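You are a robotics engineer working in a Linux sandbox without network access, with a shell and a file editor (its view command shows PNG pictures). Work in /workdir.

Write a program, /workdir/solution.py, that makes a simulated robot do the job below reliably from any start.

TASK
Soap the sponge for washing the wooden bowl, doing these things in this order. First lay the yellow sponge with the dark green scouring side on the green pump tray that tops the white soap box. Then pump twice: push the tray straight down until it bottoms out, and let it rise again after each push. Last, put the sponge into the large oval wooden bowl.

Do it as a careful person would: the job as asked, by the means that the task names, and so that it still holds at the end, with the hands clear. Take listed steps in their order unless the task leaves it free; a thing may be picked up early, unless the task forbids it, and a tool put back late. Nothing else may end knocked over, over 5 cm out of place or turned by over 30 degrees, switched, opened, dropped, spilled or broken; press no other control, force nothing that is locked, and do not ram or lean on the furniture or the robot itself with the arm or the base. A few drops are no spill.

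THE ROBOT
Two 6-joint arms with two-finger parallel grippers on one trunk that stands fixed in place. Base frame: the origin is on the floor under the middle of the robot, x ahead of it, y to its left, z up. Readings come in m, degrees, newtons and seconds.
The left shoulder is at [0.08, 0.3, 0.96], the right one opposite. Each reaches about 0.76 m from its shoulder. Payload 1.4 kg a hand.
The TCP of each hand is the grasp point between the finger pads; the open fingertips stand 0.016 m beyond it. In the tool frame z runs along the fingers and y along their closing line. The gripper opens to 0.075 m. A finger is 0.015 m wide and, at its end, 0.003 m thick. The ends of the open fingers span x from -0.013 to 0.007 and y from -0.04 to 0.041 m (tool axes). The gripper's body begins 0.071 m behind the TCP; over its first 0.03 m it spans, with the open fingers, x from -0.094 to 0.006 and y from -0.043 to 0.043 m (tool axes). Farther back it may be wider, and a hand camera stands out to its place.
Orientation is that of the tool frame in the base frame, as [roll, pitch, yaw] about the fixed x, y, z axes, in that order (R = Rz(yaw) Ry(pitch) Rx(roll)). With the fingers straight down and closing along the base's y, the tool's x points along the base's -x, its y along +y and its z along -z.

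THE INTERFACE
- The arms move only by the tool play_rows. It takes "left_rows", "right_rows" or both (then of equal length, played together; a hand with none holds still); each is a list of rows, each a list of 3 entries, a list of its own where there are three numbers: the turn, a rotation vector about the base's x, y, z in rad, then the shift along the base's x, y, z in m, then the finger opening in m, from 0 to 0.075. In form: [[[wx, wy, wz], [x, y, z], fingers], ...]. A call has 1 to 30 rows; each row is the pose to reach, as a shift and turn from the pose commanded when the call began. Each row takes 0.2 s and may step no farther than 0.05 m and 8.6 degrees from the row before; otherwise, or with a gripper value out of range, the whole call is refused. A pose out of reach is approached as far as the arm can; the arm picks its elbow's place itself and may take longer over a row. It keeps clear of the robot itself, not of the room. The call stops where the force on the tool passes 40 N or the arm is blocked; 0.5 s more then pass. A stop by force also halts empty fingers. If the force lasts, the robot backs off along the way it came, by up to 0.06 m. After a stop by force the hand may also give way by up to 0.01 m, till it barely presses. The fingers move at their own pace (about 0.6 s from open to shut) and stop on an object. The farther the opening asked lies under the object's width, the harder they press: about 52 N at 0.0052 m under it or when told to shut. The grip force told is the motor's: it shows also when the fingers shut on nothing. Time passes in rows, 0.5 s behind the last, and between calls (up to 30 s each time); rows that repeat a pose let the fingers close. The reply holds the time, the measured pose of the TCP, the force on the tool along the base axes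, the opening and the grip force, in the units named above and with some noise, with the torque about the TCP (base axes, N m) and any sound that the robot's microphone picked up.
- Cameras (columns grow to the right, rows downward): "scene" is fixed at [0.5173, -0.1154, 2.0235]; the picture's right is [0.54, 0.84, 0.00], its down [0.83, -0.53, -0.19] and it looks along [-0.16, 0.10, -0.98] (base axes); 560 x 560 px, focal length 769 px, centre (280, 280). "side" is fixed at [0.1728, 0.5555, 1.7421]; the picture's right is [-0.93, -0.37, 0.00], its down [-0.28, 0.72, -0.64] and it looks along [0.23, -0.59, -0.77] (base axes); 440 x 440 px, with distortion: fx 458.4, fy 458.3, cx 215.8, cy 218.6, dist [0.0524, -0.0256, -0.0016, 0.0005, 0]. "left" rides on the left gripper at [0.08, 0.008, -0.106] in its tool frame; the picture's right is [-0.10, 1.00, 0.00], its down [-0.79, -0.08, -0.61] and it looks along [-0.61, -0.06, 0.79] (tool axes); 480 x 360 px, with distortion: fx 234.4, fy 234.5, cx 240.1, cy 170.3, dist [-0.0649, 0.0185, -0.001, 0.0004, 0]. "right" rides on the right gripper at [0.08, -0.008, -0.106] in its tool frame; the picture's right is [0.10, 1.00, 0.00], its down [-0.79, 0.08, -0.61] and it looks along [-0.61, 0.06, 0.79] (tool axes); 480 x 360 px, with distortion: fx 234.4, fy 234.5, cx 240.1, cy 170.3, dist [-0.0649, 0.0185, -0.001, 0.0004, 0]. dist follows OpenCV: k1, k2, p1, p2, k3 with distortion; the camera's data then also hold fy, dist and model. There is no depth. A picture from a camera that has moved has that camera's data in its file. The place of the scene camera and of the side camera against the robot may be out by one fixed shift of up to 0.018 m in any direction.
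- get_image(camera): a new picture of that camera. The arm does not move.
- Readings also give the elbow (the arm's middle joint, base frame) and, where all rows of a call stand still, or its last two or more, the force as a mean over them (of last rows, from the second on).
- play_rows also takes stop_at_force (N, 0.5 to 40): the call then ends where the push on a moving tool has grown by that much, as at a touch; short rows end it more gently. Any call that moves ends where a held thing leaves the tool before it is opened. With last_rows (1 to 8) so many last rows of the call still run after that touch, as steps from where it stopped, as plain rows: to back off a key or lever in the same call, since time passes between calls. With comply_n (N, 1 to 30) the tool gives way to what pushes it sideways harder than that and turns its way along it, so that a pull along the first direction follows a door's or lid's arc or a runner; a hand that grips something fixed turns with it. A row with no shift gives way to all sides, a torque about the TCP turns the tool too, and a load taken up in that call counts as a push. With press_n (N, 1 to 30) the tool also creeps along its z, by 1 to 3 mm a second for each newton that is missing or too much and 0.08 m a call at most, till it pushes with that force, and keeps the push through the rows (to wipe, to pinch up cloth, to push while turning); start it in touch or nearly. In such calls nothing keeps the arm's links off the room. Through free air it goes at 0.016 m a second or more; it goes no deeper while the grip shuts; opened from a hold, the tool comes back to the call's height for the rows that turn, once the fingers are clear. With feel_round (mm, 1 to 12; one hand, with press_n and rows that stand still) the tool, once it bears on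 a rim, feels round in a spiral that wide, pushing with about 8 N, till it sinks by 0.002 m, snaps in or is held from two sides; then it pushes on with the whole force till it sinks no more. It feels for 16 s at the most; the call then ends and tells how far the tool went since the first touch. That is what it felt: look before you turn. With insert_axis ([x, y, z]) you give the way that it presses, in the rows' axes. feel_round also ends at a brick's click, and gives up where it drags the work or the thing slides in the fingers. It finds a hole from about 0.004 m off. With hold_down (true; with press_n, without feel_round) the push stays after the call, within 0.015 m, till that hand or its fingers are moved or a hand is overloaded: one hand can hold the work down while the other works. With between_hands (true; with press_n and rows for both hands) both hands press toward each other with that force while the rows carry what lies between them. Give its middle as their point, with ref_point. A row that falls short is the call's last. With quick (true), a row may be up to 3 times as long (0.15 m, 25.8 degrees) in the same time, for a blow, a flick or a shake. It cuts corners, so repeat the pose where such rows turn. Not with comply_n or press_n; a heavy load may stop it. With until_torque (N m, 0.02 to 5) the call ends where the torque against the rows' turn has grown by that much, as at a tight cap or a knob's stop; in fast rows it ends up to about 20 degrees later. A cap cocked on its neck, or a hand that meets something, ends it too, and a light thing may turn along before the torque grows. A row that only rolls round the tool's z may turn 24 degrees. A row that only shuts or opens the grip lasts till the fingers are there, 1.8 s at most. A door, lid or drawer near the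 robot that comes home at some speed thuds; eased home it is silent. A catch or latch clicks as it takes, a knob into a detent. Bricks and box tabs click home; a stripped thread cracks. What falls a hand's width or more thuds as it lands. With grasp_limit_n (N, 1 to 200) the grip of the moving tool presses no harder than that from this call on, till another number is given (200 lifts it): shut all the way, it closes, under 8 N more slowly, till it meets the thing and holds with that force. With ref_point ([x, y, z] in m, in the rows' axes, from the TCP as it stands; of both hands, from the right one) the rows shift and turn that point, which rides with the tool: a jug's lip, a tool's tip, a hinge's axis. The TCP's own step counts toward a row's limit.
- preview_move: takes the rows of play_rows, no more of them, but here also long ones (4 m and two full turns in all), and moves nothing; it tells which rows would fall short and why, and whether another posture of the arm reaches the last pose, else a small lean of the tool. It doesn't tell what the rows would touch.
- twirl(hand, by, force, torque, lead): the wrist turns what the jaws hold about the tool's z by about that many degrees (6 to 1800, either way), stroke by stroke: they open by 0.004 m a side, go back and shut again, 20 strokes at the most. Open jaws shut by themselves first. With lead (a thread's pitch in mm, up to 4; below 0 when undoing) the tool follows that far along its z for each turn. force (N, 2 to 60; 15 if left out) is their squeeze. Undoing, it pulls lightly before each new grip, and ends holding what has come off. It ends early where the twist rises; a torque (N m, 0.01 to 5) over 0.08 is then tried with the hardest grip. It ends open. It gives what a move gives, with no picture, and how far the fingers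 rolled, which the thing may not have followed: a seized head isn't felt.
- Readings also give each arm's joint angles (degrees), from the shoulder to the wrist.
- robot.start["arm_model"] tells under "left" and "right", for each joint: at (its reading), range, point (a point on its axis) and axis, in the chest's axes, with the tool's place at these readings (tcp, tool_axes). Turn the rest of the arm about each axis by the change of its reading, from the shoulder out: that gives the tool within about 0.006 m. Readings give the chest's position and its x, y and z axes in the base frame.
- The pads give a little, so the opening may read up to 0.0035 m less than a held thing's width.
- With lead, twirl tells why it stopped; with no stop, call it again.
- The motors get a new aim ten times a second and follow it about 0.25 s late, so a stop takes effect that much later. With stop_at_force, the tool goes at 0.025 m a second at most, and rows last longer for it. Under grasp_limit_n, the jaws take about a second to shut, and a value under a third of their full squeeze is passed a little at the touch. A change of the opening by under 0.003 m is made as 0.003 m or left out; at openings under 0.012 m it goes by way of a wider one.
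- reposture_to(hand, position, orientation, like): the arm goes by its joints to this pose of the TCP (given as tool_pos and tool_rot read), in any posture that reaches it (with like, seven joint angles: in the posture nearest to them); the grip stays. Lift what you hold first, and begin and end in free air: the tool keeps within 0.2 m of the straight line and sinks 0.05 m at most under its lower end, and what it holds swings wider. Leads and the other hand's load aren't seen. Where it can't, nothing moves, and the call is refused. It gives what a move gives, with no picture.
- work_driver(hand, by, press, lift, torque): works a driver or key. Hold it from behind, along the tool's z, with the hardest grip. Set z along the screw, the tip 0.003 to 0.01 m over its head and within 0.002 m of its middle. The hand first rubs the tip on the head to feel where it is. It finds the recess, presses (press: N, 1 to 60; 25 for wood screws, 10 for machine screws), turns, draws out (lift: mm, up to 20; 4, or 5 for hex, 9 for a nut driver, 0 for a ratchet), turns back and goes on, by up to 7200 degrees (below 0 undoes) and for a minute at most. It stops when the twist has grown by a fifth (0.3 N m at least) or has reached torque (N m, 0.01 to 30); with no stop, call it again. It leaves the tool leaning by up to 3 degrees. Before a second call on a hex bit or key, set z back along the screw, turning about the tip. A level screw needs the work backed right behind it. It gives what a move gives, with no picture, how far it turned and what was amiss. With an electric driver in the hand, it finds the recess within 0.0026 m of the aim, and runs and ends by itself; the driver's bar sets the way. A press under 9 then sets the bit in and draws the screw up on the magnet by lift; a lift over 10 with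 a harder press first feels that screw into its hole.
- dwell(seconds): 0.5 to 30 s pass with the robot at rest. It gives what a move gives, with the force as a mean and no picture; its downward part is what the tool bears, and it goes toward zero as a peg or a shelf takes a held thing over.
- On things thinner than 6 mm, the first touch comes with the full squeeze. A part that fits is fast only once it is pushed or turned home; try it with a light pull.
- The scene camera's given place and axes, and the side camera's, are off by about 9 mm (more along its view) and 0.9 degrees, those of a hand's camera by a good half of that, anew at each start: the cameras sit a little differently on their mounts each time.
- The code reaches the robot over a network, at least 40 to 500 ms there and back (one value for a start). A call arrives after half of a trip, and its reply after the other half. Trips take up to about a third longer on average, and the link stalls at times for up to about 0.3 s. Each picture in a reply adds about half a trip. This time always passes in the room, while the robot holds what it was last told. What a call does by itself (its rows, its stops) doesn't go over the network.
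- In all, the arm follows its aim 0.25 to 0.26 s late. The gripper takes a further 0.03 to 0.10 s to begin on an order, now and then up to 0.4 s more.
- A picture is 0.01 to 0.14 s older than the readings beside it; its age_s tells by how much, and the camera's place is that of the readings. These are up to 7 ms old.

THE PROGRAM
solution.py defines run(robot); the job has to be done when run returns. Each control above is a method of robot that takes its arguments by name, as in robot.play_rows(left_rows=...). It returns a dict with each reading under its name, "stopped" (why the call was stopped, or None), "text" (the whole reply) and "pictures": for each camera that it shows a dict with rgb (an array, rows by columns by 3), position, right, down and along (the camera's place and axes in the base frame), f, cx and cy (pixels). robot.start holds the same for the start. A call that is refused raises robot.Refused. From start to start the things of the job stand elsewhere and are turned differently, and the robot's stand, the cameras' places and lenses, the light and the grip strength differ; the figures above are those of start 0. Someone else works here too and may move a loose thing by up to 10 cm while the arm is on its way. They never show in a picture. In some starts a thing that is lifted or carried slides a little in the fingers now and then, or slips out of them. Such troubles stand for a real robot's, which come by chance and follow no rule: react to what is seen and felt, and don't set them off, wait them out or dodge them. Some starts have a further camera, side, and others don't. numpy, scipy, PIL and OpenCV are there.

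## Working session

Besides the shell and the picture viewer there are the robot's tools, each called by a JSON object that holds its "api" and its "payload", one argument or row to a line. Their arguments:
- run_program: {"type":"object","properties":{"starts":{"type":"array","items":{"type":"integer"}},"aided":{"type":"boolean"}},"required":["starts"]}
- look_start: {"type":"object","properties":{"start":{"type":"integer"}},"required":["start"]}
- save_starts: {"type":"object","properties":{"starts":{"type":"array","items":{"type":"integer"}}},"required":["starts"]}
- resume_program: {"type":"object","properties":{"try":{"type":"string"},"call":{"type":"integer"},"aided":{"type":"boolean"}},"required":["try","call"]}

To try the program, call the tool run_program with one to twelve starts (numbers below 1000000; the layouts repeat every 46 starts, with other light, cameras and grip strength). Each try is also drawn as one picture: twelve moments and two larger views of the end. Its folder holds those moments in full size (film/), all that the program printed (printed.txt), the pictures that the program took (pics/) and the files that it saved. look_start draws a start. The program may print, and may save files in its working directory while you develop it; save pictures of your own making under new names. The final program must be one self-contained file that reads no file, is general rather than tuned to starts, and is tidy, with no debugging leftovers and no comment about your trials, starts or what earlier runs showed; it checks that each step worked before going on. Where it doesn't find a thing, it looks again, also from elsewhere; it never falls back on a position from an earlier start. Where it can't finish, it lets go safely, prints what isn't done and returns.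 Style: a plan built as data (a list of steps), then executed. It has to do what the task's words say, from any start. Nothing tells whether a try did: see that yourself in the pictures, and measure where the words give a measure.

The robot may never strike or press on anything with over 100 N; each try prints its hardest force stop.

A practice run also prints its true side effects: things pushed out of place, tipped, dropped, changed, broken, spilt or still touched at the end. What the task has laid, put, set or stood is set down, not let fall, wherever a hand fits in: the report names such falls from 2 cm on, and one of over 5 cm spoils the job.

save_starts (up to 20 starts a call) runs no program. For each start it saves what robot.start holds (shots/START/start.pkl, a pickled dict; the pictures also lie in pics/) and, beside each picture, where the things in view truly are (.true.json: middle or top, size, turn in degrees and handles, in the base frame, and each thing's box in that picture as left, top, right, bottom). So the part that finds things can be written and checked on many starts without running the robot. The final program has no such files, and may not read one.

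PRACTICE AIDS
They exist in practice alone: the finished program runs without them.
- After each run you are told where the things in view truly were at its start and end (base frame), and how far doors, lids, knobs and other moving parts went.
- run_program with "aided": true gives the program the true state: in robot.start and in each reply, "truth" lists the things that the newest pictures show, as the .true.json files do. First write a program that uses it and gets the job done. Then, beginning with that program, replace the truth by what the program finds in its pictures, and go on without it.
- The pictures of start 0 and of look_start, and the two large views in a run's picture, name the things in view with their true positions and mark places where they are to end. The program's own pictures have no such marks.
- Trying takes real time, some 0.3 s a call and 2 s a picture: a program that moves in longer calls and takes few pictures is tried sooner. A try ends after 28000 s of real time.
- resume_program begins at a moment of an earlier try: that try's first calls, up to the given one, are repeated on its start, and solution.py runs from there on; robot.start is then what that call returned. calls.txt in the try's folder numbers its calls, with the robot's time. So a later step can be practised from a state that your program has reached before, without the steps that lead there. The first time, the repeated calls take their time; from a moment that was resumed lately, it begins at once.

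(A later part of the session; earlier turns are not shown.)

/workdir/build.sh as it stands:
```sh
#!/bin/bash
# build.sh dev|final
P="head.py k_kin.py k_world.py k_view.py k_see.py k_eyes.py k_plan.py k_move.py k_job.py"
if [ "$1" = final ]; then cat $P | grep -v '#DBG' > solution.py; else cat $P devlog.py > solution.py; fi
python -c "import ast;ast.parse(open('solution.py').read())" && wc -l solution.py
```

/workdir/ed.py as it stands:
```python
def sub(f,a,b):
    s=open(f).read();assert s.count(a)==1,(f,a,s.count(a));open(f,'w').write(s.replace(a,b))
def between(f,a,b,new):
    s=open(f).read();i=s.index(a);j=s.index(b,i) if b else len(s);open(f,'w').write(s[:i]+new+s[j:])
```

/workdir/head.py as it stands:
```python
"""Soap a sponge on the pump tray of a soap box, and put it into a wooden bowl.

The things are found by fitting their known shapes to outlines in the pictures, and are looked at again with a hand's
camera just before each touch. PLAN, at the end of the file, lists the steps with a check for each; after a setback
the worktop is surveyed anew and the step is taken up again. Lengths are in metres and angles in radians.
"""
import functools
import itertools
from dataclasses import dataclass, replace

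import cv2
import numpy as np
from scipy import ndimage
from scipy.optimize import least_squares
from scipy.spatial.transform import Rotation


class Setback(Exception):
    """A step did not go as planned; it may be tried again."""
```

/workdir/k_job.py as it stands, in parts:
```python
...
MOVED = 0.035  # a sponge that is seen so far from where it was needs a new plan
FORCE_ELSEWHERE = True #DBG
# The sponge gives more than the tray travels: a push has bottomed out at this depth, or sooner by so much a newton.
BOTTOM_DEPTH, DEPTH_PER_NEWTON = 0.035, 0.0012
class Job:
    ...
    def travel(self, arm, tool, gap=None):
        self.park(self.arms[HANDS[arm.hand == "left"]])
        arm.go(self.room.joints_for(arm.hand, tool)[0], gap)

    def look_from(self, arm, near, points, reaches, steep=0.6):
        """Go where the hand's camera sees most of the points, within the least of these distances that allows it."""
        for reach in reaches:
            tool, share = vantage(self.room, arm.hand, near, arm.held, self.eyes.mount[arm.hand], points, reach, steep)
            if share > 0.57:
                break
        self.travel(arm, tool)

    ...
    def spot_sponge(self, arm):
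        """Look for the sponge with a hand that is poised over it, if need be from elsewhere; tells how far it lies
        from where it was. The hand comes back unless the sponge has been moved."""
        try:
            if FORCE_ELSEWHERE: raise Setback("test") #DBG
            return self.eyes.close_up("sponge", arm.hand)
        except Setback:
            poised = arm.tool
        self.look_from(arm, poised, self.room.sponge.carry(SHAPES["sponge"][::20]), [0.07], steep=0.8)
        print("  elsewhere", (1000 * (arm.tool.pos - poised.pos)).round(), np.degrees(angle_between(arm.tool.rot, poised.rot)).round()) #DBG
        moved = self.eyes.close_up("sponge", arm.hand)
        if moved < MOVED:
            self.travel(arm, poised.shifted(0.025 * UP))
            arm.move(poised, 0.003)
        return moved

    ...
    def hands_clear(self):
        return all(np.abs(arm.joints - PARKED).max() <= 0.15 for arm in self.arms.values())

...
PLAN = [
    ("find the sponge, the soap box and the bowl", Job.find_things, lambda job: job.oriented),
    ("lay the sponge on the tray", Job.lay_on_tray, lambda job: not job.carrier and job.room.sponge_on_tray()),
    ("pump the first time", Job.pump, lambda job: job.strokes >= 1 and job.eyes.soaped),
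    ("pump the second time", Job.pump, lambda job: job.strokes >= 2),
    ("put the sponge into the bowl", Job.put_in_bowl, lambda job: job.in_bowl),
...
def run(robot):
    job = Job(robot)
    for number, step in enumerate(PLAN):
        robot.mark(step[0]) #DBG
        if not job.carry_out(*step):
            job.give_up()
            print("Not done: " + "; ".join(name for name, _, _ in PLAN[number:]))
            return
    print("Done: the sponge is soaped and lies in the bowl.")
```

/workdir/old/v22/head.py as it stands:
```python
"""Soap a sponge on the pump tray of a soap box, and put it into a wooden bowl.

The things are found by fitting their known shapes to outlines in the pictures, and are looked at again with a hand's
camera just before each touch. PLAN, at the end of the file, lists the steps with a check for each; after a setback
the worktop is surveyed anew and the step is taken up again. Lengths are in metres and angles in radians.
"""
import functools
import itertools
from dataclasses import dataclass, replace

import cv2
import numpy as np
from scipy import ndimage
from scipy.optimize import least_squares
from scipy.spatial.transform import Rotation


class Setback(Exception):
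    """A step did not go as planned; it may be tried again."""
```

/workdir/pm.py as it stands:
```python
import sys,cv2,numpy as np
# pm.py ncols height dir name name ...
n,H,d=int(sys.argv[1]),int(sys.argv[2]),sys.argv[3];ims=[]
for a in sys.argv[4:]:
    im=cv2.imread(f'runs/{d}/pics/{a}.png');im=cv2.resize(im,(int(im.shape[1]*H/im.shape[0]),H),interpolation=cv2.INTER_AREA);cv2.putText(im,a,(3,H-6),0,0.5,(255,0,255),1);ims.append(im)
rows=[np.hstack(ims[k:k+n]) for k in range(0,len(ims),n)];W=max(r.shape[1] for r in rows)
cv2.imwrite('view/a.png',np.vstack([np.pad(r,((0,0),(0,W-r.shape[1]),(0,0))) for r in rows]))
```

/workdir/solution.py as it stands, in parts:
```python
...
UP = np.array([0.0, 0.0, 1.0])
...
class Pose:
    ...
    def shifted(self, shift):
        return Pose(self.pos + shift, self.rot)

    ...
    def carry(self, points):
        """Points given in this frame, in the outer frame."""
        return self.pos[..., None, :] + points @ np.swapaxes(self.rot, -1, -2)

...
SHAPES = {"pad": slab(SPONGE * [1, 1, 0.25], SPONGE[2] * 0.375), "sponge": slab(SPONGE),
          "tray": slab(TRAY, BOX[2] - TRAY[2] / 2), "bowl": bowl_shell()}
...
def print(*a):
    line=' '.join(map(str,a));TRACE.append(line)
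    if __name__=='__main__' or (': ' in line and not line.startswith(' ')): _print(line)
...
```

{"api": "run_program", "payload": {
  "starts": [224,110,208,201],
  "aided": true
}}

```text
start 224: the program ran to its end; ended at 354 s after 187 calls; force stops 0; side effects: none; picture: runs/040_start224/film.png
truly, at the start (base frame, m): sponge middle [0.396, 0.12, 0.926]; washing-up soap caddy middle [0.565, 0.134, 0.93], turned 165.0 degrees; soap caddy tray middle [0.565, 0.134, 0.954], slid to -0.0 (shut 0.0, open 0.008); wooden dough bowl middle [0.793, -0.171, 0.962], turned 77.0 degrees; linen top drawer middle [0.553, -0.056, 0.755], slid to 0.0 (shut 0.0, open 0.43)
truly, at the end (base frame, m): sponge middle [0.781, -0.187, 0.969]; washing-up soap caddy middle [0.565, 0.134, 0.93], turned 165.0 degrees; soap caddy tray middle [0.565, 0.134, 0.954], slid to -0.0 (shut 0.0, open 0.008); wooden dough bowl middle [0.793, -0.171, 0.962], turned 77.0 degrees
truly, parts that move: soap caddy tray slides from 0 (shut) to 8 (open) mm: -0 at the start, -0 to 8 on the way, -0 at the end; linen top drawer slides from 0 (shut) to 430 (open) mm: 0 at the start, 0 to 0 on the way, 0 at the end; kitchen tap lever turns from 0 (shut) to 48 (open) degrees: -0 at the start, -0 to -0 on the way, -0 at the end; splashback socket switch turns from -7 (shut) to 7 (open) degrees: -7 at the start, -7 to -7 on the way, -7 at the end; second splashback socket switch turns from -7 (shut) to 7 (open) degrees: 7 at the start, 7 to 7 on the way, 7 at the end
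Done: the sponge is soaped and lies in the bowl.
tray peaks [1.9, 8.0, 8.0, 3.0]

start 110: the program ran to its end; ended at 367 s after 206 calls; force stops 0; side effects: sponge was let fall 3 cm into its place; picture: runs/040_start110/film.png
truly, at the start (base frame, m): sponge middle [0.467, 0.049, 0.926]; washing-up soap caddy middle [0.678, 0.175, 0.93], turned -166.0 degrees; soap caddy tray middle [0.678, 0.175, 0.954], slid to -0.0 (shut 0.0, open 0.008); wooden dough bowl middle [0.741, -0.126, 0.962], turned 0.0 degrees; linen top drawer middle [0.603, -0.006, 0.755], slid to 0.0 (shut 0.0, open 0.43); sink cupboard right door middle [0.409, 0.451, 0.512], turned to 0.0 degrees (shut 0.0, open 105.0)
truly, at the end (base frame, m): sponge middle [0.73, -0.139, 0.938]; washing-up soap caddy middle [0.678, 0.175, 0.93], turned -166.0 degrees; soap caddy tray middle [0.678, 0.175, 0.954], slid to -0.0 (shut 0.0, open 0.008); wooden dough bowl middle [0.741, -0.126, 0.962], turned 0.0 degrees
truly, parts that move: soap caddy tray slides from 0 (shut) to 8 (open) mm: -0 at the start, -0 to 8 on the way, -0 at the end; linen top drawer slides from 0 (shut) to 430 (open) mm: 0 at the start, 0 to 0 on the way, 0 at the end; sink cupboard right door turns from 0 (shut) to 105 (open) degrees: 0 at the start, 0 to 0 on the way, 0 at the end; kitchen tap lever turns from 0 (shut) to 48 (open) degrees: -0 at the start, -0 to -0 on the way, -0 at the end; splashback socket switch turns from -7 (shut) to 7 (open) degrees: -7 at the start, -7 to -7 on the way, -7 at the end; second splashback socket switch turns from -7 (shut) to 7 (open) degrees: 7 at the start, 7 to 7 on the way, 7 at the end
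Done: the sponge is soaped and lies in the bowl.
tray peaks [8.0, 8.0, 3.0]

start 208: the program ran to its end; ended at 317 s after 180 calls; force stops 0; side effects: none; picture: runs/040_start208/film.png
truly, at the start (base frame, m): sponge middle [0.515, 0.02, 0.926]; washing-up soap caddy middle [0.544, 0.157, 0.93], turned 120.0 degrees; soap caddy tray middle [0.544, 0.157, 0.954], slid to -0.0 (shut 0.0, open 0.008); wooden dough bowl middle [0.591, -0.229, 0.962], turned -174.0 degrees; linen top drawer middle [0.553, -0.056, 0.755], slid to 0.0 (shut 0.0, open 0.43)
truly, at the end (base frame, m): sponge middle [0.629, -0.205, 0.945]; washing-up soap caddy middle [0.544, 0.157, 0.93], turned 120.0 degrees; soap caddy tray middle [0.544, 0.157, 0.954], slid to -0.0 (shut 0.0, open 0.008); wooden dough bowl middle [0.591, -0.229, 0.962], turned -174.0 degrees
truly, parts that move: soap caddy tray slides from 0 (shut) to 8 (open) mm: -0 at the start, -0 to 8 on the way, -0 at the end; linen top drawer slides from 0 (shut) to 430 (open) mm: 0 at the start, 0 to 0 on the way, 0 at the end; linen middle drawer slides from 0 (shut) to 430 (open) mm: 0 at the start, 0 to 0 on the way, 0 at the end; kitchen tap lever turns from 0 (shut) to 48 (open) degrees: -0 at the start, -0 to -0 on the way, -0 at the end; splashback socket switch turns from -7 (shut) to 7 (open) degrees: -7 at the start, -7 to -7 on the way, -7 at the end; second splashback socket switch turns from -7 (shut) to 7 (open) degrees: 7 at the start, 7 to 7 on the way, 7 at the end
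Done: the sponge is soaped and lies in the bowl.
tray peaks [8.0, 8.0, 2.5]

start 201: the program ran to its end; ended at 288 s after 166 calls; force stops 0; side effects: none; picture: runs/040_start201/film.png
truly, at the start (base frame, m): sponge middle [0.436, -0.111, 0.926]; washing-up soap caddy middle [0.451, 0.042, 0.93], turned 169.0 degrees; soap caddy tray middle [0.451, 0.042, 0.954], slid to -0.0 (shut 0.0, open 0.008); wooden dough bowl middle [0.702, -0.3, 0.962], turned 162.0 degrees; linen top drawer middle [0.603, -0.156, 0.755], slid to 0.0 (shut 0.0, open 0.43); sink cupboard right door middle [0.409, 0.301, 0.512], turned to 0.0 degrees (shut 0.0, open 105.0)
truly, at the end (base frame, m): sponge middle [0.647, -0.299, 0.947]; washing-up soap caddy middle [0.451, 0.042, 0.93], turned 169.0 degrees; soap caddy tray middle [0.451, 0.042, 0.954], slid to -0.0 (shut 0.0, open 0.008); wooden dough bowl middle [0.702, -0.3, 0.962], turned 162.0 degrees
truly, parts that move: soap caddy tray slides from 0 (shut) to 8 (open) mm: -0 at the start, -0 to 8 on the way, -0 at the end; linen top drawer slides from 0 (shut) to 430 (open) mm: 0 at the start, 0 to 0 on the way, 0 at the end; sink cupboard right door turns from 0 (shut) to 105 (open) degrees: 0 at the start, 0 to 0 on the way, 0 at the end; second splashback socket switch turns from -7 (shut) to 7 (open) degrees: 7 at the start, 7 to 7 on the way, 7 at the end; splashback socket switch turns from -7 (shut) to 7 (open) degrees: -7 at the start, -7 to -7 on the way, -7 at the end
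Done: the sponge is soaped and lies in the bowl.
tray peaks [8.0, 8.0, 1.9]
```

```bash
cd /workdir && grep -v "leg \|push\|caught" runs/040_start224/trace.txt | cut -c1-150 | head -90; grep -h "before g0\|lateral" runs/040_*/trace.txt | cut -c1-70
```

```text
== 1 #0 find the sponge, the soap box and the bowl
  7 saw box 0.85/0.77/0.63/0.60 d[ 0  5 -1] 0° bowl 0.87/0.69/0.43/0.41 d[1 8 1] -1° sponge 0.94/0.91/0.89/0.87 d[1 5 1] 0°
== 9 #6 lay the sponge on the tray
fetch left 7.4 40.0 0.0 relay left 14.4
  elsewhere [20. 11. 23.] 18.0
  13 saw sponge 0.83 d[-1 -2  0] 1° mis z11 [-3  0  1]
  off [15.  7. 28.] 1.0
  elsewhere [29. 15. 29.] 18.0
  20 saw sponge 0.88 d[ 0 -4  0] 2° mis z9 [-3 -1  0]
  off [2. 0. 1.] 1.0
  26 glance sponge 0.96 [3 2 0]
  lateral -2.6
  29 before g0.1 off [0.2 0.9 1.5] [0.396 0.12  0.926]
  30 before g6.8 off [-0.6  1.1  1. ] [0.397 0.12  0.926]
  32 gripped l g9.6 34mm true-believed [ 4  5 -3] top 19 at [0.395 0.121 0.93 ]
  34 lifted l g9.5 34mm true-believed [ 3  4 -3] top 19 at [0.397 0.12  0.96 ]
seat 6 0.0 6.4
  37 vantage l g9.3 34mm true-believed [-3  1  2] top 20 at [0.494 0.212 1.041]
  38 saw box 0.78 d[5 1 0] 1° mis z9 [-3 -2  1]
seat 6 0.0 6.6
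  42 glance box 0.89 [-1  1 -6]
  44 release l g9.3 34mm true-believed [-4  0  1] top 18 at [0.564 0.133 0.974]
  46 glance sponge 0.00 [ 5  1 -6]
  50 glance sponge 0.00 [ 3  1 -1]
  58 saw sponge 0.76 d[ 3 -7  1] 2° mis z10 [-4 -2  0]
== 60 #48 pump the first time
  elsewhere [-1. 10. 25.] 1.0
  65 saw sponge 0.76 d[5 2 2] 2° mis z14 [-4  1  0]
  82 saw sponge 0.92 d[ 0 -5  2] 3° mis z16 [0 0 0] S
== 84 #69 pump the second time
  elsewhere [-12.  -2.  18.] 0.0
  88 saw sponge 0.96 d[-1 -3  2] 3° mis z17 [-4  0  0] S
  105 saw sponge 0.73 d[-1 -6  2] 2° mis z19 [-1  0  0] S
== 107 #89 put the sponge into the bowl
fetch right 36.4 60.0 -0.013 relay left 26.2
  elsewhere [-38.  21.  21.] 7.0
  112 saw sponge 0.96 d[-3 -4  1] 2° mis z11 [-4 -1  0] S
  off [10.  2. 22.] 1.0
  elsewhere [-35.  24.  43.] 21.0
  122 saw sponge 0.98 d[ 0 -3  1] 2° mis z12 [-4 -1  0] S
  off [2. 0. 5.] 0.0
  129 glance sponge 0.78 [ 1  0 -7]
  lateral -1.3
  133 before g0.0 off [ 0.6 -0.1  0.1] [0.56  0.135 0.973]
  134 before g5.1 off [-0.1  0.  -0.3] [0.56  0.135 0.971]
  136 gripped l g7.5 31mm true-believed [ 1  3 -6] top 20 at [0.561 0.135 0.987]
  138 lifted l g8.1 31mm true-believed [ 1  3 -6] top 20 at [0.56  0.135 1.016]
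seat 17 -10.0 18.4
  143 release l g8.0 31mm true-believed [ 5  7 -9] top 21 at [ 0.384 -0.124  0.931]
  145 glance sponge 0.81 [ 2  1 -3]
  149 glance sponge 0.82 [ 2  2 -2]
  157 saw sponge 1.00 d[-10  -6   1] 2° mis z14 [-4  1  0] S
fetch right 16.3 20.0 0.026 relay right 23.3
  elsewhere [36. 12. 23.] 0.0
  164 saw sponge 1.00 d[-1  7  0] 0° mis z11 [ 0  1 -1] S
  off [ 7. 21. 24.] 1.0
  elsewhere [25. -9. 24.] 1.0
  171 saw sponge 1.00 d[-2  7  0] -0° mis z9 [-1  1  0] S
  off [1. 1. 1.] 0.0
  177 glance sponge 0.95 [2 2 1]
  lateral -2.4
  180 before g0.0 off [ 0.8 -0.3 -0.4] [ 0.382 -0.124  0.926]
  181 before g5.8 off [ 0.3 -0.4 -0.8] [ 0.383 -0.124  0.926]
  183 gripped r g8.0 33mm true-believed [ 4 -5 -4] top 19 at [ 0.381 -0.127  0.929]
  185 lifted r g8.1 33mm true-believed [ 3 -5 -4] top 19 at [ 0.382 -0.126  0.955]
  188 vantage r g7.8 33mm true-believed [ 5  2 -4] top 45 at [ 0.484 -0.123  1.057]
  191 saw bowl 0.77/0.67/0.49 d[ 2 19 -1] -2° mis z10 [ 0  0 -1] S
bowl [14.5] drop 23 [10. 62. 32. 16.  6.  3.] [ 0.767 -0.19   0.974] [ 1.    -0.002 -0.007]
  195 saw bowl 0.59 d[-14  16   0] -3° S
  199 saw bowl 0.57/0.28 d[-11  18   0] -3° S
  204 saw bowl 0.54/0.29 d[-11  18   0] -3° S
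  206 release r g7.9 33mm true-believed [14  4 -1] top 49 at [ 0.783 -0.187  0.97 ]
  left [-0.049 -0.005  0.049] 0.0324 0.0
  in bowl right 48.2
== 217 #185 take the hands clear
Done: the sponge is soaped and lies in the bowl.
  lateral 1.1
  38 before g0.0 off [-1.4 -0.4  0.8] [0.467 0.049 0.926]
  lateral -1.6
  151 before g0.1 off [0.5 0.2 0.6] [0.663 0.177 0.973]
  lateral 2.2
  200 before g0.1 off [-1.4 -0.9 -0.4] [ 0.459 -0.093  0.926]
  lateral -2.8
  32 before g0.0 off [ 0.8  0.9 -1.3] [ 0.436 -0.111  0.926]
  lateral -1.6
  148 before g0.1 off [-1.1  0.   0.8] [0.463 0.041 0.973]
  lateral 0.7
  32 before g0.0 off [0.7 0.2 2.4] [0.515 0.02  0.926]
  lateral -0.1
  134 before g0.1 off [-0.6  0.8  1.7] [0.55  0.154 0.973]
  lateral 0.9
  178 before g0.2 off [-0.4  0.1 -2.5] [ 0.425 -0.07   0.926]
  lateral -2.6
  29 before g0.1 off [0.2 0.9 1.5] [0.396 0.12  0.926]
  lateral -1.3
  133 before g0.0 off [ 0.6 -0.1  0.1] [0.56  0.135 0.973]
  lateral -2.4
  180 before g0.0 off [ 0.8 -0.3 -0.4] [ 0.382 -0.124  0.926]
```

```bash
cd /workdir && export OMP_NUM_THREADS=1 && python - <<'E'
from ed import *
f='k_job.py'
sub(f,'''FORCE_ELSEWHERE = True #DBG
''','')
sub(f,'''            if FORCE_ELSEWHERE: raise Setback("test") #DBG
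''','')
sub(f,'''        self.look_from(arm, poised, self.room.sponge.carry(SHAPES["sponge"][::20]), [0.07], steep=0.8)
''','''        above = poised.shifted(0.025 * UP)
        self.look_from(arm, above, self.room.sponge.carry(SHAPES["sponge"][::20]), [0.08], steep=0.8)
''')
sub(f,'''            self.travel(arm, poised.shifted(0.025 * UP))
''','''            self.travel(arm, above)
''')
sub(f,'''            print("Not done: " + "; ".join(name for name, _, _ in PLAN[number:]))
            return
''','''            undone = PLAN[number:-1] if job.hands_clear() else PLAN[number:]
            print("Not done:", "; ".join(name for name, _, _ in undone) or "nothing")
            return
''')
E
mkdir -p old/v23 && cp head.py k_*.py old/v23/ && ./build.sh final && awk 'length>120' solution.py; grep -n "link.robot\.\|DBG\|truth\|FORCE" solution.py; sed -n '/def spot_sponge/,/def aim/p' solution.py; tail -12 solution.py
```

```text
1735 solution.py
    def spot_sponge(self, arm):
        """Look for the sponge with a hand that is poised over it, if need be from elsewhere; tells how far it lies
        from where it was. The hand comes back unless the sponge has been moved."""
        try:
            return self.eyes.close_up("sponge", arm.hand)
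        except Setback:
            poised = arm.tool
        above = poised.shifted(0.025 * UP)
        self.look_from(arm, above, self.room.sponge.carry(SHAPES["sponge"][::20]), [0.08], steep=0.8)
        moved = self.eyes.close_up("sponge", arm.hand)
        if moved < MOVED:
            self.travel(arm, above)
            arm.move(poised, 0.003)
        return moved

    def aim(self, arm, grasp):
]


def run(robot):
    job = Job(robot)
    for number, step in enumerate(PLAN):
        if not job.carry_out(*step):
            job.give_up()
            undone = PLAN[number:-1] if job.hands_clear() else PLAN[number:]
            print("Not done:", "; ".join(name for name, _, _ in undone) or "nothing")
            return
    print("Done: the sponge is soaped and lies in the bowl.")
```

{"api": "run_program", "payload": {
  "starts": [236,237,238,239,240,241,242,243,244,245,270,294],
  "aided": false
}}

```text
start 236: the program ran to its end; ended at 315 s after 170 calls; force stops 0; side effects: none; picture: runs/041_start236/film.png
truly, at the start (base frame, m): sponge middle [0.437, -0.034, 0.926]; washing-up soap caddy middle [0.514, 0.14, 0.93], turned -169.0 degrees; soap caddy tray middle [0.514, 0.14, 0.954], slid to -0.0 (shut 0.0, open 0.008); wooden dough bowl middle [0.784, -0.155, 0.962], turned -136.0 degrees; linen top drawer middle [0.603, -0.106, 0.755], slid to 0.0 (shut 0.0, open 0.43); sink cupboard right door middle [0.409, 0.351, 0.512], turned to 0.0 degrees (shut 0.0, open 105.0)
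truly, at the end (base frame, m): sponge middle [0.746, -0.187, 0.969]; washing-up soap caddy middle [0.559, 0.073, 0.93], turned -168.0 degrees; soap caddy tray middle [0.559, 0.073, 0.954], slid to -0.0 (shut 0.0, open 0.008); wooden dough bowl middle [0.784, -0.155, 0.962], turned -136.0 degrees
truly, parts that move: soap caddy tray slides from 0 (shut) to 8 (open) mm: -0 at the start, -0 to 8 on the way, -0 at the end; linen top drawer slides from 0 (shut) to 430 (open) mm: 0 at the start, 0 to 0 on the way, 0 at the end; sink cupboard right door turns from 0 (shut) to 105 (open) degrees: 0 at the start, 0 to 0 on the way, 0 at the end; kitchen tap lever turns from 0 (shut) to 48 (open) degrees: -0 at the start, -0 to -0 on the way, -0 at the end; splashback socket switch turns from -7 (shut) to 7 (open) degrees: -7 at the start, -7 to -7 on the way, -7 at the end; second splashback socket switch turns from -7 (shut) to 7 (open) degrees: 7 at the start, 7 to 7 on the way, 7 at the end
lay the sponge on the tray: the box is not to be seen where it was
Done: the sponge is soaped and lies in the bowl.

start 237: the program ran to its end; ended at 272 s after 137 calls; force stops 0; side effects: none; picture: runs/041_start237/film.png
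truly, at the start (base frame, m): sponge middle [0.414, -0.064, 0.926]; washing-up soap caddy middle [0.459, 0.089, 0.93], turned 171.0 degrees; soap caddy tray middle [0.459, 0.089, 0.954], slid to -0.0 (shut 0.0, open 0.008); wooden dough bowl middle [0.786, -0.183, 0.962], turned -26.0 degrees; linen top drawer middle [0.603, -0.106, 0.755], slid to 0.0 (shut 0.0, open 0.43); sink cupboard right door middle [0.409, 0.351, 0.512], turned to 0.0 degrees (shut 0.0, open 105.0)
truly, at the end (base frame, m): sponge middle [0.734, -0.169, 0.969]; washing-up soap caddy middle [0.459, 0.089, 0.93], turned 171.0 degrees; soap caddy tray middle [0.459, 0.089, 0.954], slid to -0.0 (shut 0.0, open 0.008); wooden dough bowl middle [0.786, -0.183, 0.962], turned -26.0 degrees
truly, parts that move: soap caddy tray slides from 0 (shut) to 8 (open) mm: -0 at the start, -0 to 8 on the way, -0 at the end; linen top drawer slides from 0 (shut) to 430 (open) mm: 0 at the start, 0 to 0 on the way, 0 at the end; sink cupboard right door turns from 0 (shut) to 105 (open) degrees: 0 at the start, 0 to 0 on the way, 0 at the end; splashback socket switch turns from -7 (shut) to 7 (open) degrees: -7 at the start, -7 to -7 on the way, -7 at the end; second splashback socket switch turns from -7 (shut) to 7 (open) degrees: 7 at the start, 7 to 7 on the way, 7 at the end
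Done: the sponge is soaped and lies in the bowl.

start 238: the program ran to its end; ended at 200 s after 110 calls; force stops 0; side effects: none; picture: runs/041_start238/film.png
truly, at the start (base frame, m): sponge middle [0.421, -0.05, 0.926]; washing-up soap caddy middle [0.543, 0.074, 0.93], turned 61.0 degrees; soap caddy tray middle [0.543, 0.074, 0.954], slid to -0.0 (shut 0.0, open 0.008); wooden dough bowl middle [0.766, -0.192, 0.962], turned -171.0 degrees; linen top drawer middle [0.603, -0.106, 0.755], slid to 0.0 (shut 0.0, open 0.43); sink cupboard right door middle [0.409, 0.351, 0.512], turned to 0.0 degrees (shut 0.0, open 105.0)
truly, at the end (base frame, m): sponge middle [0.684, -0.185, 0.956]; washing-up soap caddy middle [0.543, 0.074, 0.93], turned 61.0 degrees; soap caddy tray middle [0.543, 0.074, 0.954], slid to -0.0 (shut 0.0, open 0.008); wooden dough bowl middle [0.756, -0.194, 0.962], turned -170.0 degrees
truly, parts that move: soap caddy tray slides from 0 (shut) to 8 (open) mm: -0 at the start, -0 to 8 on the way, -0 at the end; linen top drawer slides from 0 (shut) to 430 (open) mm: 0 at the start, 0 to 0 on the way, 0 at the end; sink cupboard right door turns from 0 (shut) to 105 (open) degrees: 0 at the start, 0 to 0 on the way, 0 at the end; second splashback socket switch turns from -7 (shut) to 7 (open) degrees: 7 at the start, 7 to 7 on the way, 7 at the end; splashback socket switch turns from -7 (shut) to 7 (open) degrees: -7 at the start, -7 to -7 on the way, -7 at the end
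Done: the sponge is soaped and lies in the bowl.

start 239: the program ran to its end; ended at 194 s after 105 calls; force stops 0; side effects: none; picture: runs/041_start239/film.png
truly, at the start (base frame, m): sponge middle [0.417, 0.016, 0.926]; washing-up soap caddy middle [0.386, 0.159, 0.93], turned 61.0 degrees; soap caddy tray middle [0.386, 0.159, 0.954], slid to -0.0 (shut 0.0, open 0.008); wooden dough bowl middle [0.608, -0.223, 0.962], turned 170.0 degrees; linen top drawer middle [0.553, -0.056, 0.755], slid to 0.0 (shut 0.0, open 0.43)
truly, at the end (base frame, m): sponge middle [0.671, -0.23, 0.947]; washing-up soap caddy middle [0.386, 0.159, 0.93], turned 61.0 degrees; soap caddy tray middle [0.386, 0.159, 0.954], slid to -0.0 (shut 0.0, open 0.008); wooden dough bowl middle [0.608, -0.223, 0.962], turned 170.0 degrees
truly, parts that move: soap caddy tray slides from 0 (shut) to 8 (open) mm: -0 at the start, -0 to 8 on the way, -0 at the end; linen top drawer slides from 0 (shut) to 430 (open) mm: 0 at the start, 0 to 0 on the way, 0 at the end; linen middle drawer slides from 0 (shut) to 430 (open) mm: 0 at the start, 0 to 0 on the way, 0 at the end; second splashback socket switch turns from -7 (shut) to 7 (open) degrees: 7 at the start, 7 to 7 on the way, 7 at the end; splashback socket switch turns from -7 (shut) to 7 (open) degrees: -7 at the start, -7 to -7 on the way, -7 at the end
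Done: the sponge is soaped and lies in the bowl.

start 240: the program ran to its end; ended at 284 s after 146 calls; force stops 0; side effects: none; picture: runs/041_start240/film.png
truly, at the start (base frame, m): sponge middle [0.517, -0.069, 0.926]; washing-up soap caddy middle [0.618, 0.08, 0.93], turned 171.0 degrees; soap caddy tray middle [0.618, 0.08, 0.954], slid to -0.0 (shut 0.0, open 0.008); wooden dough bowl middle [0.731, -0.236, 0.962], turned 88.0 degrees; linen top drawer middle [0.603, -0.106, 0.755], slid to 0.0 (shut 0.0, open 0.43); sink cupboard right door middle [0.409, 0.351, 0.512], turned to 0.0 degrees (shut 0.0, open 105.0)
truly, at the end (base frame, m): sponge middle [0.692, -0.254, 0.97]; washing-up soap caddy middle [0.618, 0.08, 0.93], turned 171.0 degrees; soap caddy tray middle [0.618, 0.08, 0.954], slid to -0.0 (shut 0.0, open 0.008); wooden dough bowl middle [0.731, -0.236, 0.962], turned 88.0 degrees
truly, parts that move: soap caddy tray slides from 0 (shut) to 8 (open) mm: -0 at the start, -0 to 8 on the way, -0 at the end; linen top drawer slides from 0 (shut) to 430 (open) mm: 0 at the start, 0 to 0 on the way, 0 at the end; sink cupboard right door turns from 0 (shut) to 105 (open) degrees: 0 at the start, 0 to 0 on the way, 0 at the end; linen middle drawer slides from 0 (shut) to 430 (open) mm: 0 at the start, 0 to 0 on the way, 0 at the end; kitchen tap lever turns from 0 (shut) to 48 (open) degrees: -0 at the start, -0 to -0 on the way, -0 at the end; splashback socket switch turns from -7 (shut) to 7 (open) degrees: -7 at the start, -7 to -7 on the way, -7 at the end; second splashback socket switch turns from -7 (shut) to 7 (open) degrees: 7 at the start, 7 to 7 on the way, 7 at the end
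Done: the sponge is soaped and lies in the bowl.

start 241: the program ran to its end; ended at 276 s after 144 calls; force stops 0; side effects: none; picture: runs/041_start241/film.png
truly, at the start (base frame, m): sponge middle [0.449, 0.004, 0.926]; washing-up soap caddy middle [0.614, 0.227, 0.932], turned 9.0 degrees; soap caddy tray middle [0.614, 0.227, 0.956], slid to -0.0 (shut 0.0, open 0.008); wooden dough bowl middle [0.74, -0.166, 0.962], turned 168.0 degrees; sink cupboard right door middle [0.409, 0.401, 0.512], turned to 0.0 degrees (shut 0.0, open 105.0); linen top drawer middle [0.603, -0.056, 0.755], slid to 0.0 (shut 0.0, open 0.43)
truly, at the end (base frame, m): sponge middle [0.68, -0.145, 0.969]; washing-up soap caddy middle [0.615, 0.227, 0.932], turned 9.0 degrees; soap caddy tray middle [0.615, 0.227, 0.955], slid to -0.0 (shut 0.0, open 0.008); wooden dough bowl middle [0.74, -0.166, 0.962], turned 168.0 degrees
truly, parts that move: soap caddy tray slides from 0 (shut) to 8 (open) mm: -0 at the start, -0 to 8 on the way, -0 at the end; sink cupboard right door turns from 0 (shut) to 105 (open) degrees: 0 at the start, 0 to 0 on the way, 0 at the end; linen top drawer slides from 0 (shut) to 430 (open) mm: 0 at the start, 0 to 0 on the way, 0 at the end; kitchen tap lever turns from 0 (shut) to 48 (open) degrees: -0 at the start, -0 to -0 on the way, -0 at the end; splashback socket switch turns from -7 (shut) to 7 (open) degrees: -7 at the start, -7 to -7 on the way, -7 at the end; second splashback socket switch turns from -7 (shut) to 7 (open) degrees: 7 at the start, 7 to 7 on the way, 7 at the end
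Done: the sponge is soaped and lies in the bowl.

start 242: the program ran to its end; ended at 267 s after 149 calls; force stops 0; side effects: none; picture: runs/041_start242/film.png
truly, at the start (base frame, m): sponge middle [0.573, -0.012, 0.926]; washing-up soap caddy middle [0.552, 0.157, 0.932], turned -77.0 degrees; soap caddy tray middle [0.552, 0.156, 0.955], slid to -0.0 (shut 0.0, open 0.008); wooden dough bowl middle [0.811, -0.234, 0.962], turned -78.0 degrees; linen top drawer middle [0.603, -0.106, 0.755], slid to 0.0 (shut 0.0, open 0.43); sink cupboard right door middle [0.409, 0.351, 0.512], turned to 0.0 degrees (shut 0.0, open 105.0)
truly, at the end (base frame, m): sponge middle [0.802, -0.239, 0.969]; washing-up soap caddy middle [0.552, 0.157, 0.932], turned -77.0 degrees; soap caddy tray middle [0.552, 0.156, 0.955], slid to -0.0 (shut 0.0, open 0.008); wooden dough bowl middle [0.811, -0.234, 0.962], turned -78.0 degrees
truly, parts that move: soap caddy tray slides from 0 (shut) to 8 (open) mm: -0 at the start, -0 to 8 on the way, -0 at the end; linen top drawer slides from 0 (shut) to 430 (open) mm: 0 at the start, 0 to 0 on the way, 0 at the end; sink cupboard right door turns from 0 (shut) to 105 (open) degrees: 0 at the start, 0 to 0 on the way, 0 at the end; splashback socket switch turns from -7 (shut) to 7 (open) degrees: -7 at the start, -7 to -7 on the way, -7 at the end; second splashback socket switch turns from -7 (shut) to 7 (open) degrees: 7 at the start, 7 to 7 on the way, 7 at the end; linen middle drawer slides from 0 (shut) to 430 (open) mm: 0 at the start, 0 to 0 on the way, 0 at the end; kitchen tap lever turns from 0 (shut) to 48 (open) degrees: -0 at the start, -0 to -0 on the way, -0 at the end
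Done: the sponge is soaped and lies in the bowl.

start 243: the program ran to its end; ended at 337 s after 168 calls; force stops 0; side effects: none; picture: runs/041_start243/film.png
truly, at the start (base frame, m): sponge middle [0.579, 0.028, 0.926]; washing-up soap caddy middle [0.56, 0.201, 0.93], turned 13.0 degrees; soap caddy tray middle [0.56, 0.201, 0.954], slid to -0.0 (shut 0.0, open 0.008); wooden dough bowl middle [0.732, -0.227, 0.962], turned 176.0 degrees; linen top drawer middle [0.553, -0.056, 0.755], slid to 0.0 (shut 0.0, open 0.43)
truly, at the end (base frame, m): sponge middle [0.689, -0.226, 0.942]; washing-up soap caddy middle [0.56, 0.201, 0.93], turned 13.0 degrees; soap caddy tray middle [0.56, 0.201, 0.954], slid to -0.0 (shut 0.0, open 0.008); wooden dough bowl middle [0.732, -0.227, 0.962], turned 176.0 degrees
truly, parts that move: soap caddy tray slides from 0 (shut) to 8 (open) mm: -0 at the start, -0 to 8 on the way, -0 at the end; linen top drawer slides from 0 (shut) to 430 (open) mm: 0 at the start, 0 to 0 on the way, 0 at the end; splashback socket switch turns from -7 (shut) to 7 (open) degrees: -7 at the start, -7 to -7 on the way, -7 at the end; second splashback socket switch turns from -7 (shut) to 7 (open) degrees: 7 at the start, 7 to 7 on the way, 7 at the end; kitchen tap lever turns from 0 (shut) to 48 (open) degrees: -0 at the start, -0 to -0 on the way, -0 at the end; linen middle drawer slides from 0 (shut) to 430 (open) mm: 0 at the start, 0 to 0 on the way, 0 at the end
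lay the sponge on the tray: the tray cannot be reached with this grasp
Done: the sponge is soaped and lies in the bowl.

start 244: the program ran to its end; ended at 434 s after 229 calls; force stops 0; side effects: none; picture: runs/041_start244/film.png
truly, at the start (base frame, m): sponge middle [0.467, -0.037, 0.926]; washing-up soap caddy middle [0.542, 0.137, 0.93], turned 46.0 degrees; soap caddy tray middle [0.542, 0.137, 0.954], slid to -0.0 (shut 0.0, open 0.008); wooden dough bowl middle [0.72, -0.164, 0.962], turned -8.0 degrees; linen top drawer middle [0.603, -0.106, 0.755], slid to 0.0 (shut 0.0, open 0.43); sink cupboard right door middle [0.409, 0.351, 0.512], turned to 0.0 degrees (shut 0.0, open 105.0)
truly, at the end (base frame, m): sponge middle [0.63, -0.141, 0.951]; washing-up soap caddy middle [0.542, 0.137, 0.93], turned 46.0 degrees; soap caddy tray middle [0.542, 0.137, 0.954], slid to -0.0 (shut 0.0, open 0.008); wooden dough bowl middle [0.689, -0.164, 0.962], turned 0.0 degrees
truly, parts that move: soap caddy tray slides from 0 (shut) to 8 (open) mm: -0 at the start, -0 to 8 on the way, -0 at the end; linen top drawer slides from 0 (shut) to 430 (open) mm: 0 at the start, 0 to 0 on the way, 0 at the end; sink cupboard right door turns from 0 (shut) to 105 (open) degrees: 0 at the start, 0 to 0 on the way, 0 at the end; linen middle drawer slides from 0 (shut) to 430 (open) mm: 0 at the start, 0 to 0 on the way, 0 at the end; kitchen tap lever turns from 0 (shut) to 48 (open) degrees: -0 at the start, -0 to -0 on the way, -0 at the end; splashback socket switch turns from -7 (shut) to 7 (open) degrees: -7 at the start, -7 to -7 on the way, -7 at the end; second splashback socket switch turns from -7 (shut) to 7 (open) degrees: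 7 at the start, 7 to 7 on the way, 7 at the end
pump the first time: the sponge or the soap box has been moved
pump the first time: the sponge is not to be seen where it was
Done: the sponge is soaped and lies in the bowl.

start 245: the program ran to its end; ended at 264 s after 146 calls; force stops 0; side effects: none; picture: runs/041_start245/film.png
truly, at the start (base frame, m): sponge middle [0.423, -0.058, 0.926]; washing-up soap caddy middle [0.479, 0.114, 0.93], turned -56.0 degrees; soap caddy tray middle [0.479, 0.114, 0.954], slid to -0.0 (shut 0.0, open 0.008); wooden dough bowl middle [0.786, -0.262, 0.962], turned 162.0 degrees; linen top drawer middle [0.603, -0.106, 0.755], slid to 0.0 (shut 0.0, open 0.43); sink cupboard right door middle [0.409, 0.351, 0.512], turned to 0.0 degrees (shut 0.0, open 105.0)
truly, at the end (base frame, m): sponge middle [0.739, -0.244, 0.969]; washing-up soap caddy middle [0.479, 0.114, 0.93], turned -56.0 degrees; soap caddy tray middle [0.479, 0.114, 0.954], slid to -0.0 (shut 0.0, open 0.008); wooden dough bowl middle [0.786, -0.262, 0.962], turned 162.0 degrees
truly, parts that move: soap caddy tray slides from 0 (shut) to 8 (open) mm: -0 at the start, -0 to 8 on the way, -0 at the end; linen top drawer slides from 0 (shut) to 430 (open) mm: 0 at the start, 0 to 0 on the way, 0 at the end; sink cupboard right door turns from 0 (shut) to 105 (open) degrees: 0 at the start, 0 to 0 on the way, 0 at the end; linen middle drawer slides from 0 (shut) to 430 (open) mm: 0 at the start, 0 to 0 on the way, 0 at the end; splashback socket switch turns from -7 (shut) to 7 (open) degrees: -7 at the start, -7 to -7 on the way, -7 at the end; second splashback socket switch turns from -7 (shut) to 7 (open) degrees: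 7 at the start, 7 to 7 on the way, 7 at the end
Done: the sponge is soaped and lies in the bowl.

start 270: the program ran to its end; ended at 251 s after 138 calls; force stops 0; side effects: none; picture: runs/041_start270/film.png
truly, at the start (base frame, m): sponge middle [0.396, 0.12, 0.926]; washing-up soap caddy middle [0.565, 0.134, 0.93], turned 165.0 degrees; soap caddy tray middle [0.565, 0.134, 0.954], slid to -0.0 (shut 0.0, open 0.008); wooden dough bowl middle [0.793, -0.171, 0.962], turned 77.0 degrees; linen top drawer middle [0.553, -0.056, 0.755], slid to 0.0 (shut 0.0, open 0.43)
truly, at the end (base frame, m): sponge middle [0.754, -0.207, 0.969]; washing-up soap caddy middle [0.494, 0.14, 0.93], turned 163.0 degrees; soap caddy tray middle [0.494, 0.14, 0.954], slid to -0.0 (shut 0.0, open 0.008); wooden dough bowl middle [0.793, -0.171, 0.962], turned 77.0 degrees
truly, parts that move: soap caddy tray slides from 0 (shut) to 8 (open) mm: -0 at the start, -0 to 8 on the way, -0 at the end; linen top drawer slides from 0 (shut) to 430 (open) mm: 0 at the start, 0 to 0 on the way, 0 at the end; kitchen tap lever turns from 0 (shut) to 48 (open) degrees: -0 at the start, -0 to -0 on the way, -0 at the end; splashback socket switch turns from -7 (shut) to 7 (open) degrees: -7 at the start, -7 to -7 on the way, -7 at the end; second splashback socket switch turns from -7 (shut) to 7 (open) degrees: 7 at the start, 7 to 7 on the way, 7 at the end
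Done: the sponge is soaped and lies in the bowl.

start 294: the program ran to its end; ended at 335 s after 178 calls; force stops 0; side effects: none; picture: runs/041_start294/film.png
truly, at the start (base frame, m): sponge middle [0.467, 0.049, 0.926]; washing-up soap caddy middle [0.678, 0.175, 0.93], turned -166.0 degrees; soap caddy tray middle [0.678, 0.175, 0.954], slid to -0.0 (shut 0.0, open 0.008); wooden dough bowl middle [0.741, -0.126, 0.962], turned 0.0 degrees; linen top drawer middle [0.603, -0.006, 0.755], slid to 0.0 (shut 0.0, open 0.43); sink cupboard right door middle [0.409, 0.451, 0.512], turned to 0.0 degrees (shut 0.0, open 105.0)
truly, at the end (base frame, m): sponge middle [0.7, -0.135, 0.969]; washing-up soap caddy middle [0.678, 0.175, 0.93], turned -166.0 degrees; soap caddy tray middle [0.678, 0.175, 0.954], slid to -0.0 (shut 0.0, open 0.008); wooden dough bowl middle [0.741, -0.126, 0.962], turned 0.0 degrees
truly, parts that move: soap caddy tray slides from 0 (shut) to 8 (open) mm: -0 at the start, -0 to 8 on the way, -0 at the end; linen top drawer slides from 0 (shut) to 430 (open) mm: 0 at the start, 0 to 0 on the way, 0 at the end; sink cupboard right door turns from 0 (shut) to 105 (open) degrees: 0 at the start, 0 to 0 on the way, 0 at the end; kitchen tap lever turns from 0 (shut) to 48 (open) degrees: -0 at the start, -0 to -0 on the way, -0 at the end; splashback socket switch turns from -7 (shut) to 7 (open) degrees: -7 at the start, -7 to -7 on the way, -7 at the end; second splashback socket switch turns from -7 (shut) to 7 (open) degrees: 7 at the start, 7 to 7 on the way, 7 at the end
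Done: the sponge is soaped and lies in the bowl.
```

```bash
cd /workdir && ls runs/041_start244/pics/*.png | xargs -n1 basename | sed 's/.png//' | tr '\n' ' '
```

```text
000_left 000_right 000_scene 000_side 007_scene 008_side 009_left 010_right 016_left 019_left 023_left 034_left 037_left 042_left 048_left 052_left 059_left 060_left 066_left 070_left 077_left 078_left 083_left 086_left 093_left 097_left 101_scene 102_side 103_left 104_right 108_left 117_left 123_scene 124_side 125_left 126_right 131_left 145_left 147_left 150_left 152_left 161_left 164_left 168_left 172_left 175_left 182_left 183_left 186_left 198_left 200_left 210_left 215_right 218_right 223_right 229_right 238_right 239_scene 240_side 243_scene 244_side 247_scene 248_side 251_scene 252_side 259_right 
```

View /workdir/runs/041_start244/film.png

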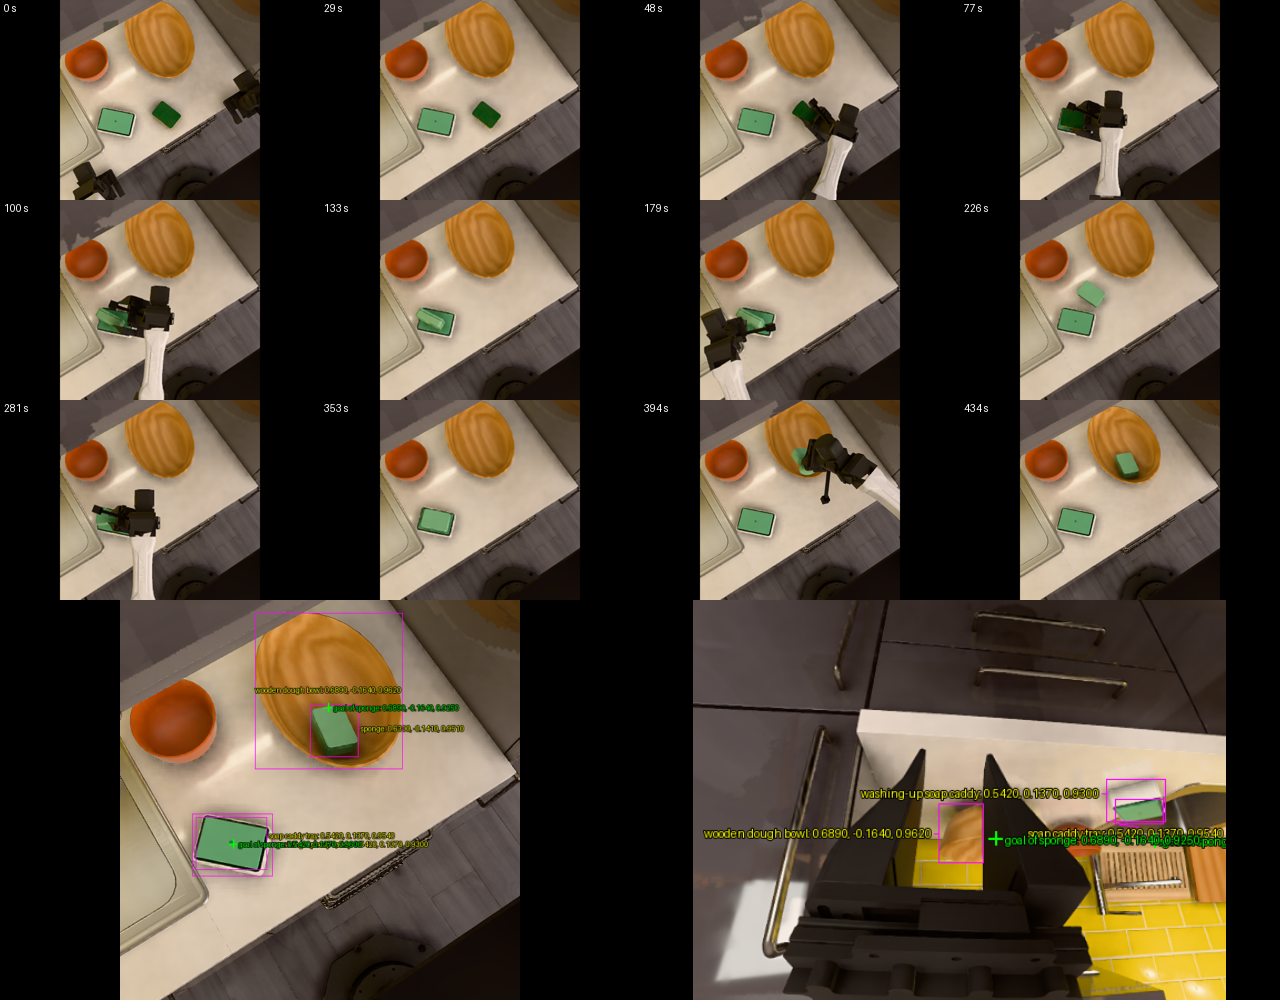

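```bash
cd /workdir && python pm.py 5 216 041_start244 037_left 042_left 048_left 052_left 059_left 060_left 066_left 070_left 077_left 078_left 083_left 086_left 093_left 097_left 108_left 117_left 131_left 145_left 183_left 186_left 198_left 200_left 210_left 238_right 259_right
```

```text
(no output)
```

View /workdir/view/a.png

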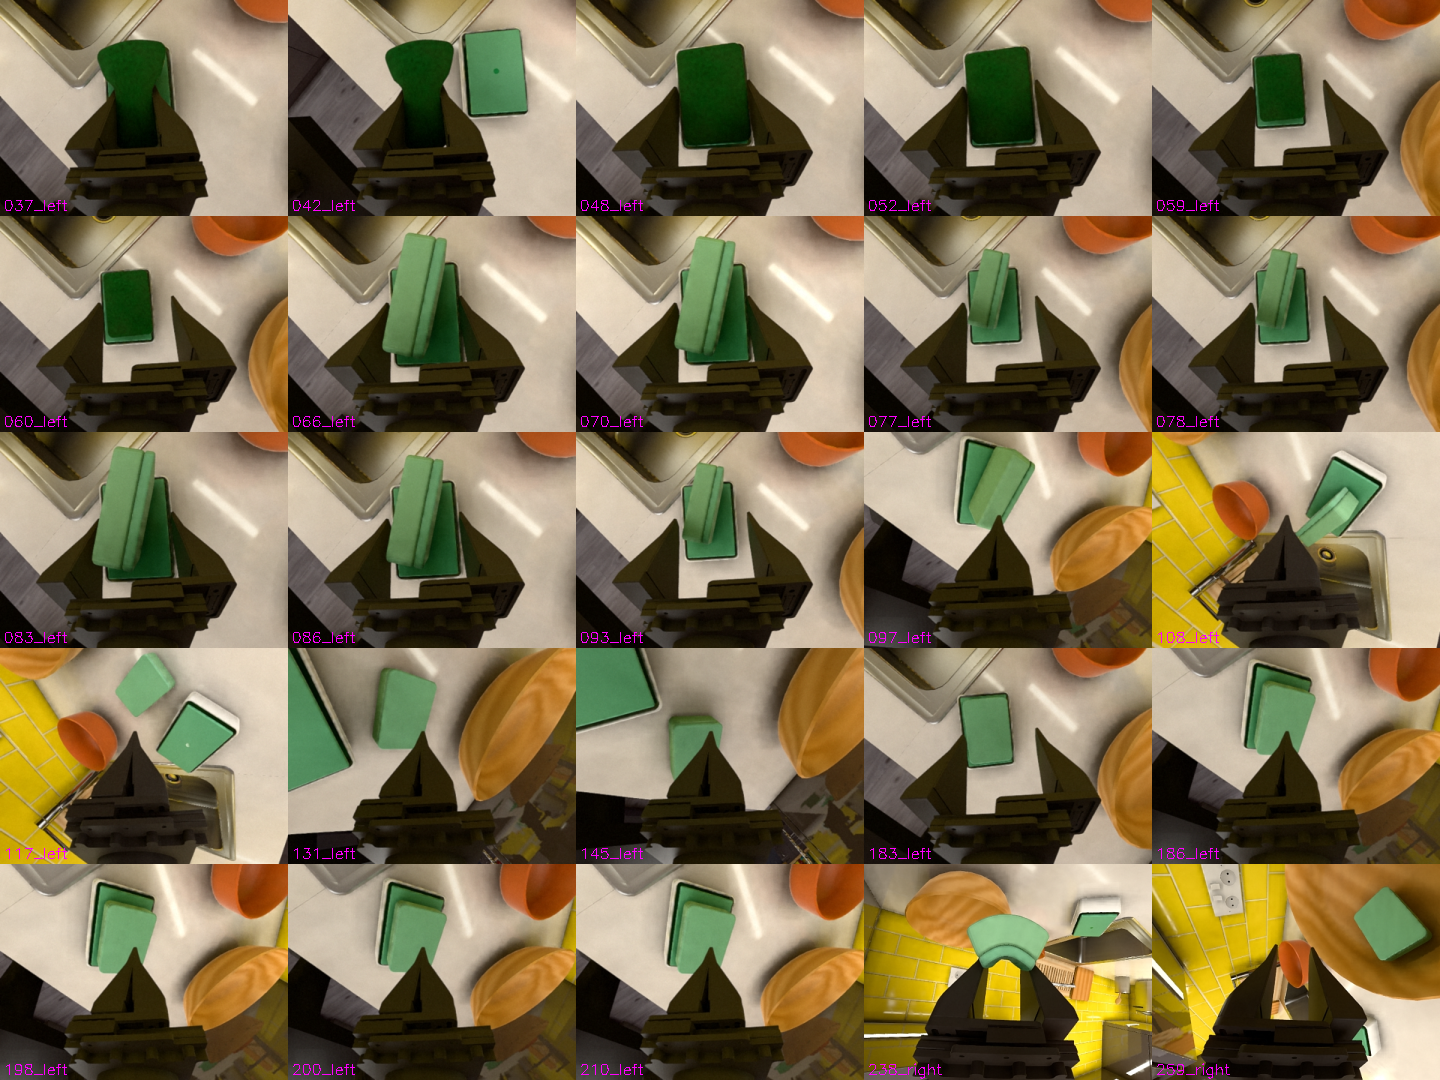

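```bash
cd /workdir && python pm.py 4 330 041_start244 239_scene 243_scene 247_scene 251_scene 240_side 244_side 248_side 252_side; sed -n '205,229p' runs/041_start244/calls.txt | tr '\n' ';'
```

```text
205 385.6 s play_rows;206 385.6 s get_image;207 385.7 s get_image;208 385.9 s get_image;209 392.9 s play_rows;210 393.9 s play_rows;211 393.9 s get_image;212 394.0 s get_image;213 400.4 s play_rows;214 401.6 s play_rows;215 401.6 s get_image;216 401.8 s get_image;217 404.1 s play_rows;218 405.0 s play_rows;219 405.1 s get_image;220 405.2 s get_image;221 408.0 s play_rows;222 408.8 s play_rows;223 410.8 s play_rows;224 412.6 s play_rows;225 418.4 s play_rows;226 425.3 s play_rows;227 425.4 s get_image;228 432.2 s play_rows;229 434.1 s play_rows;
```

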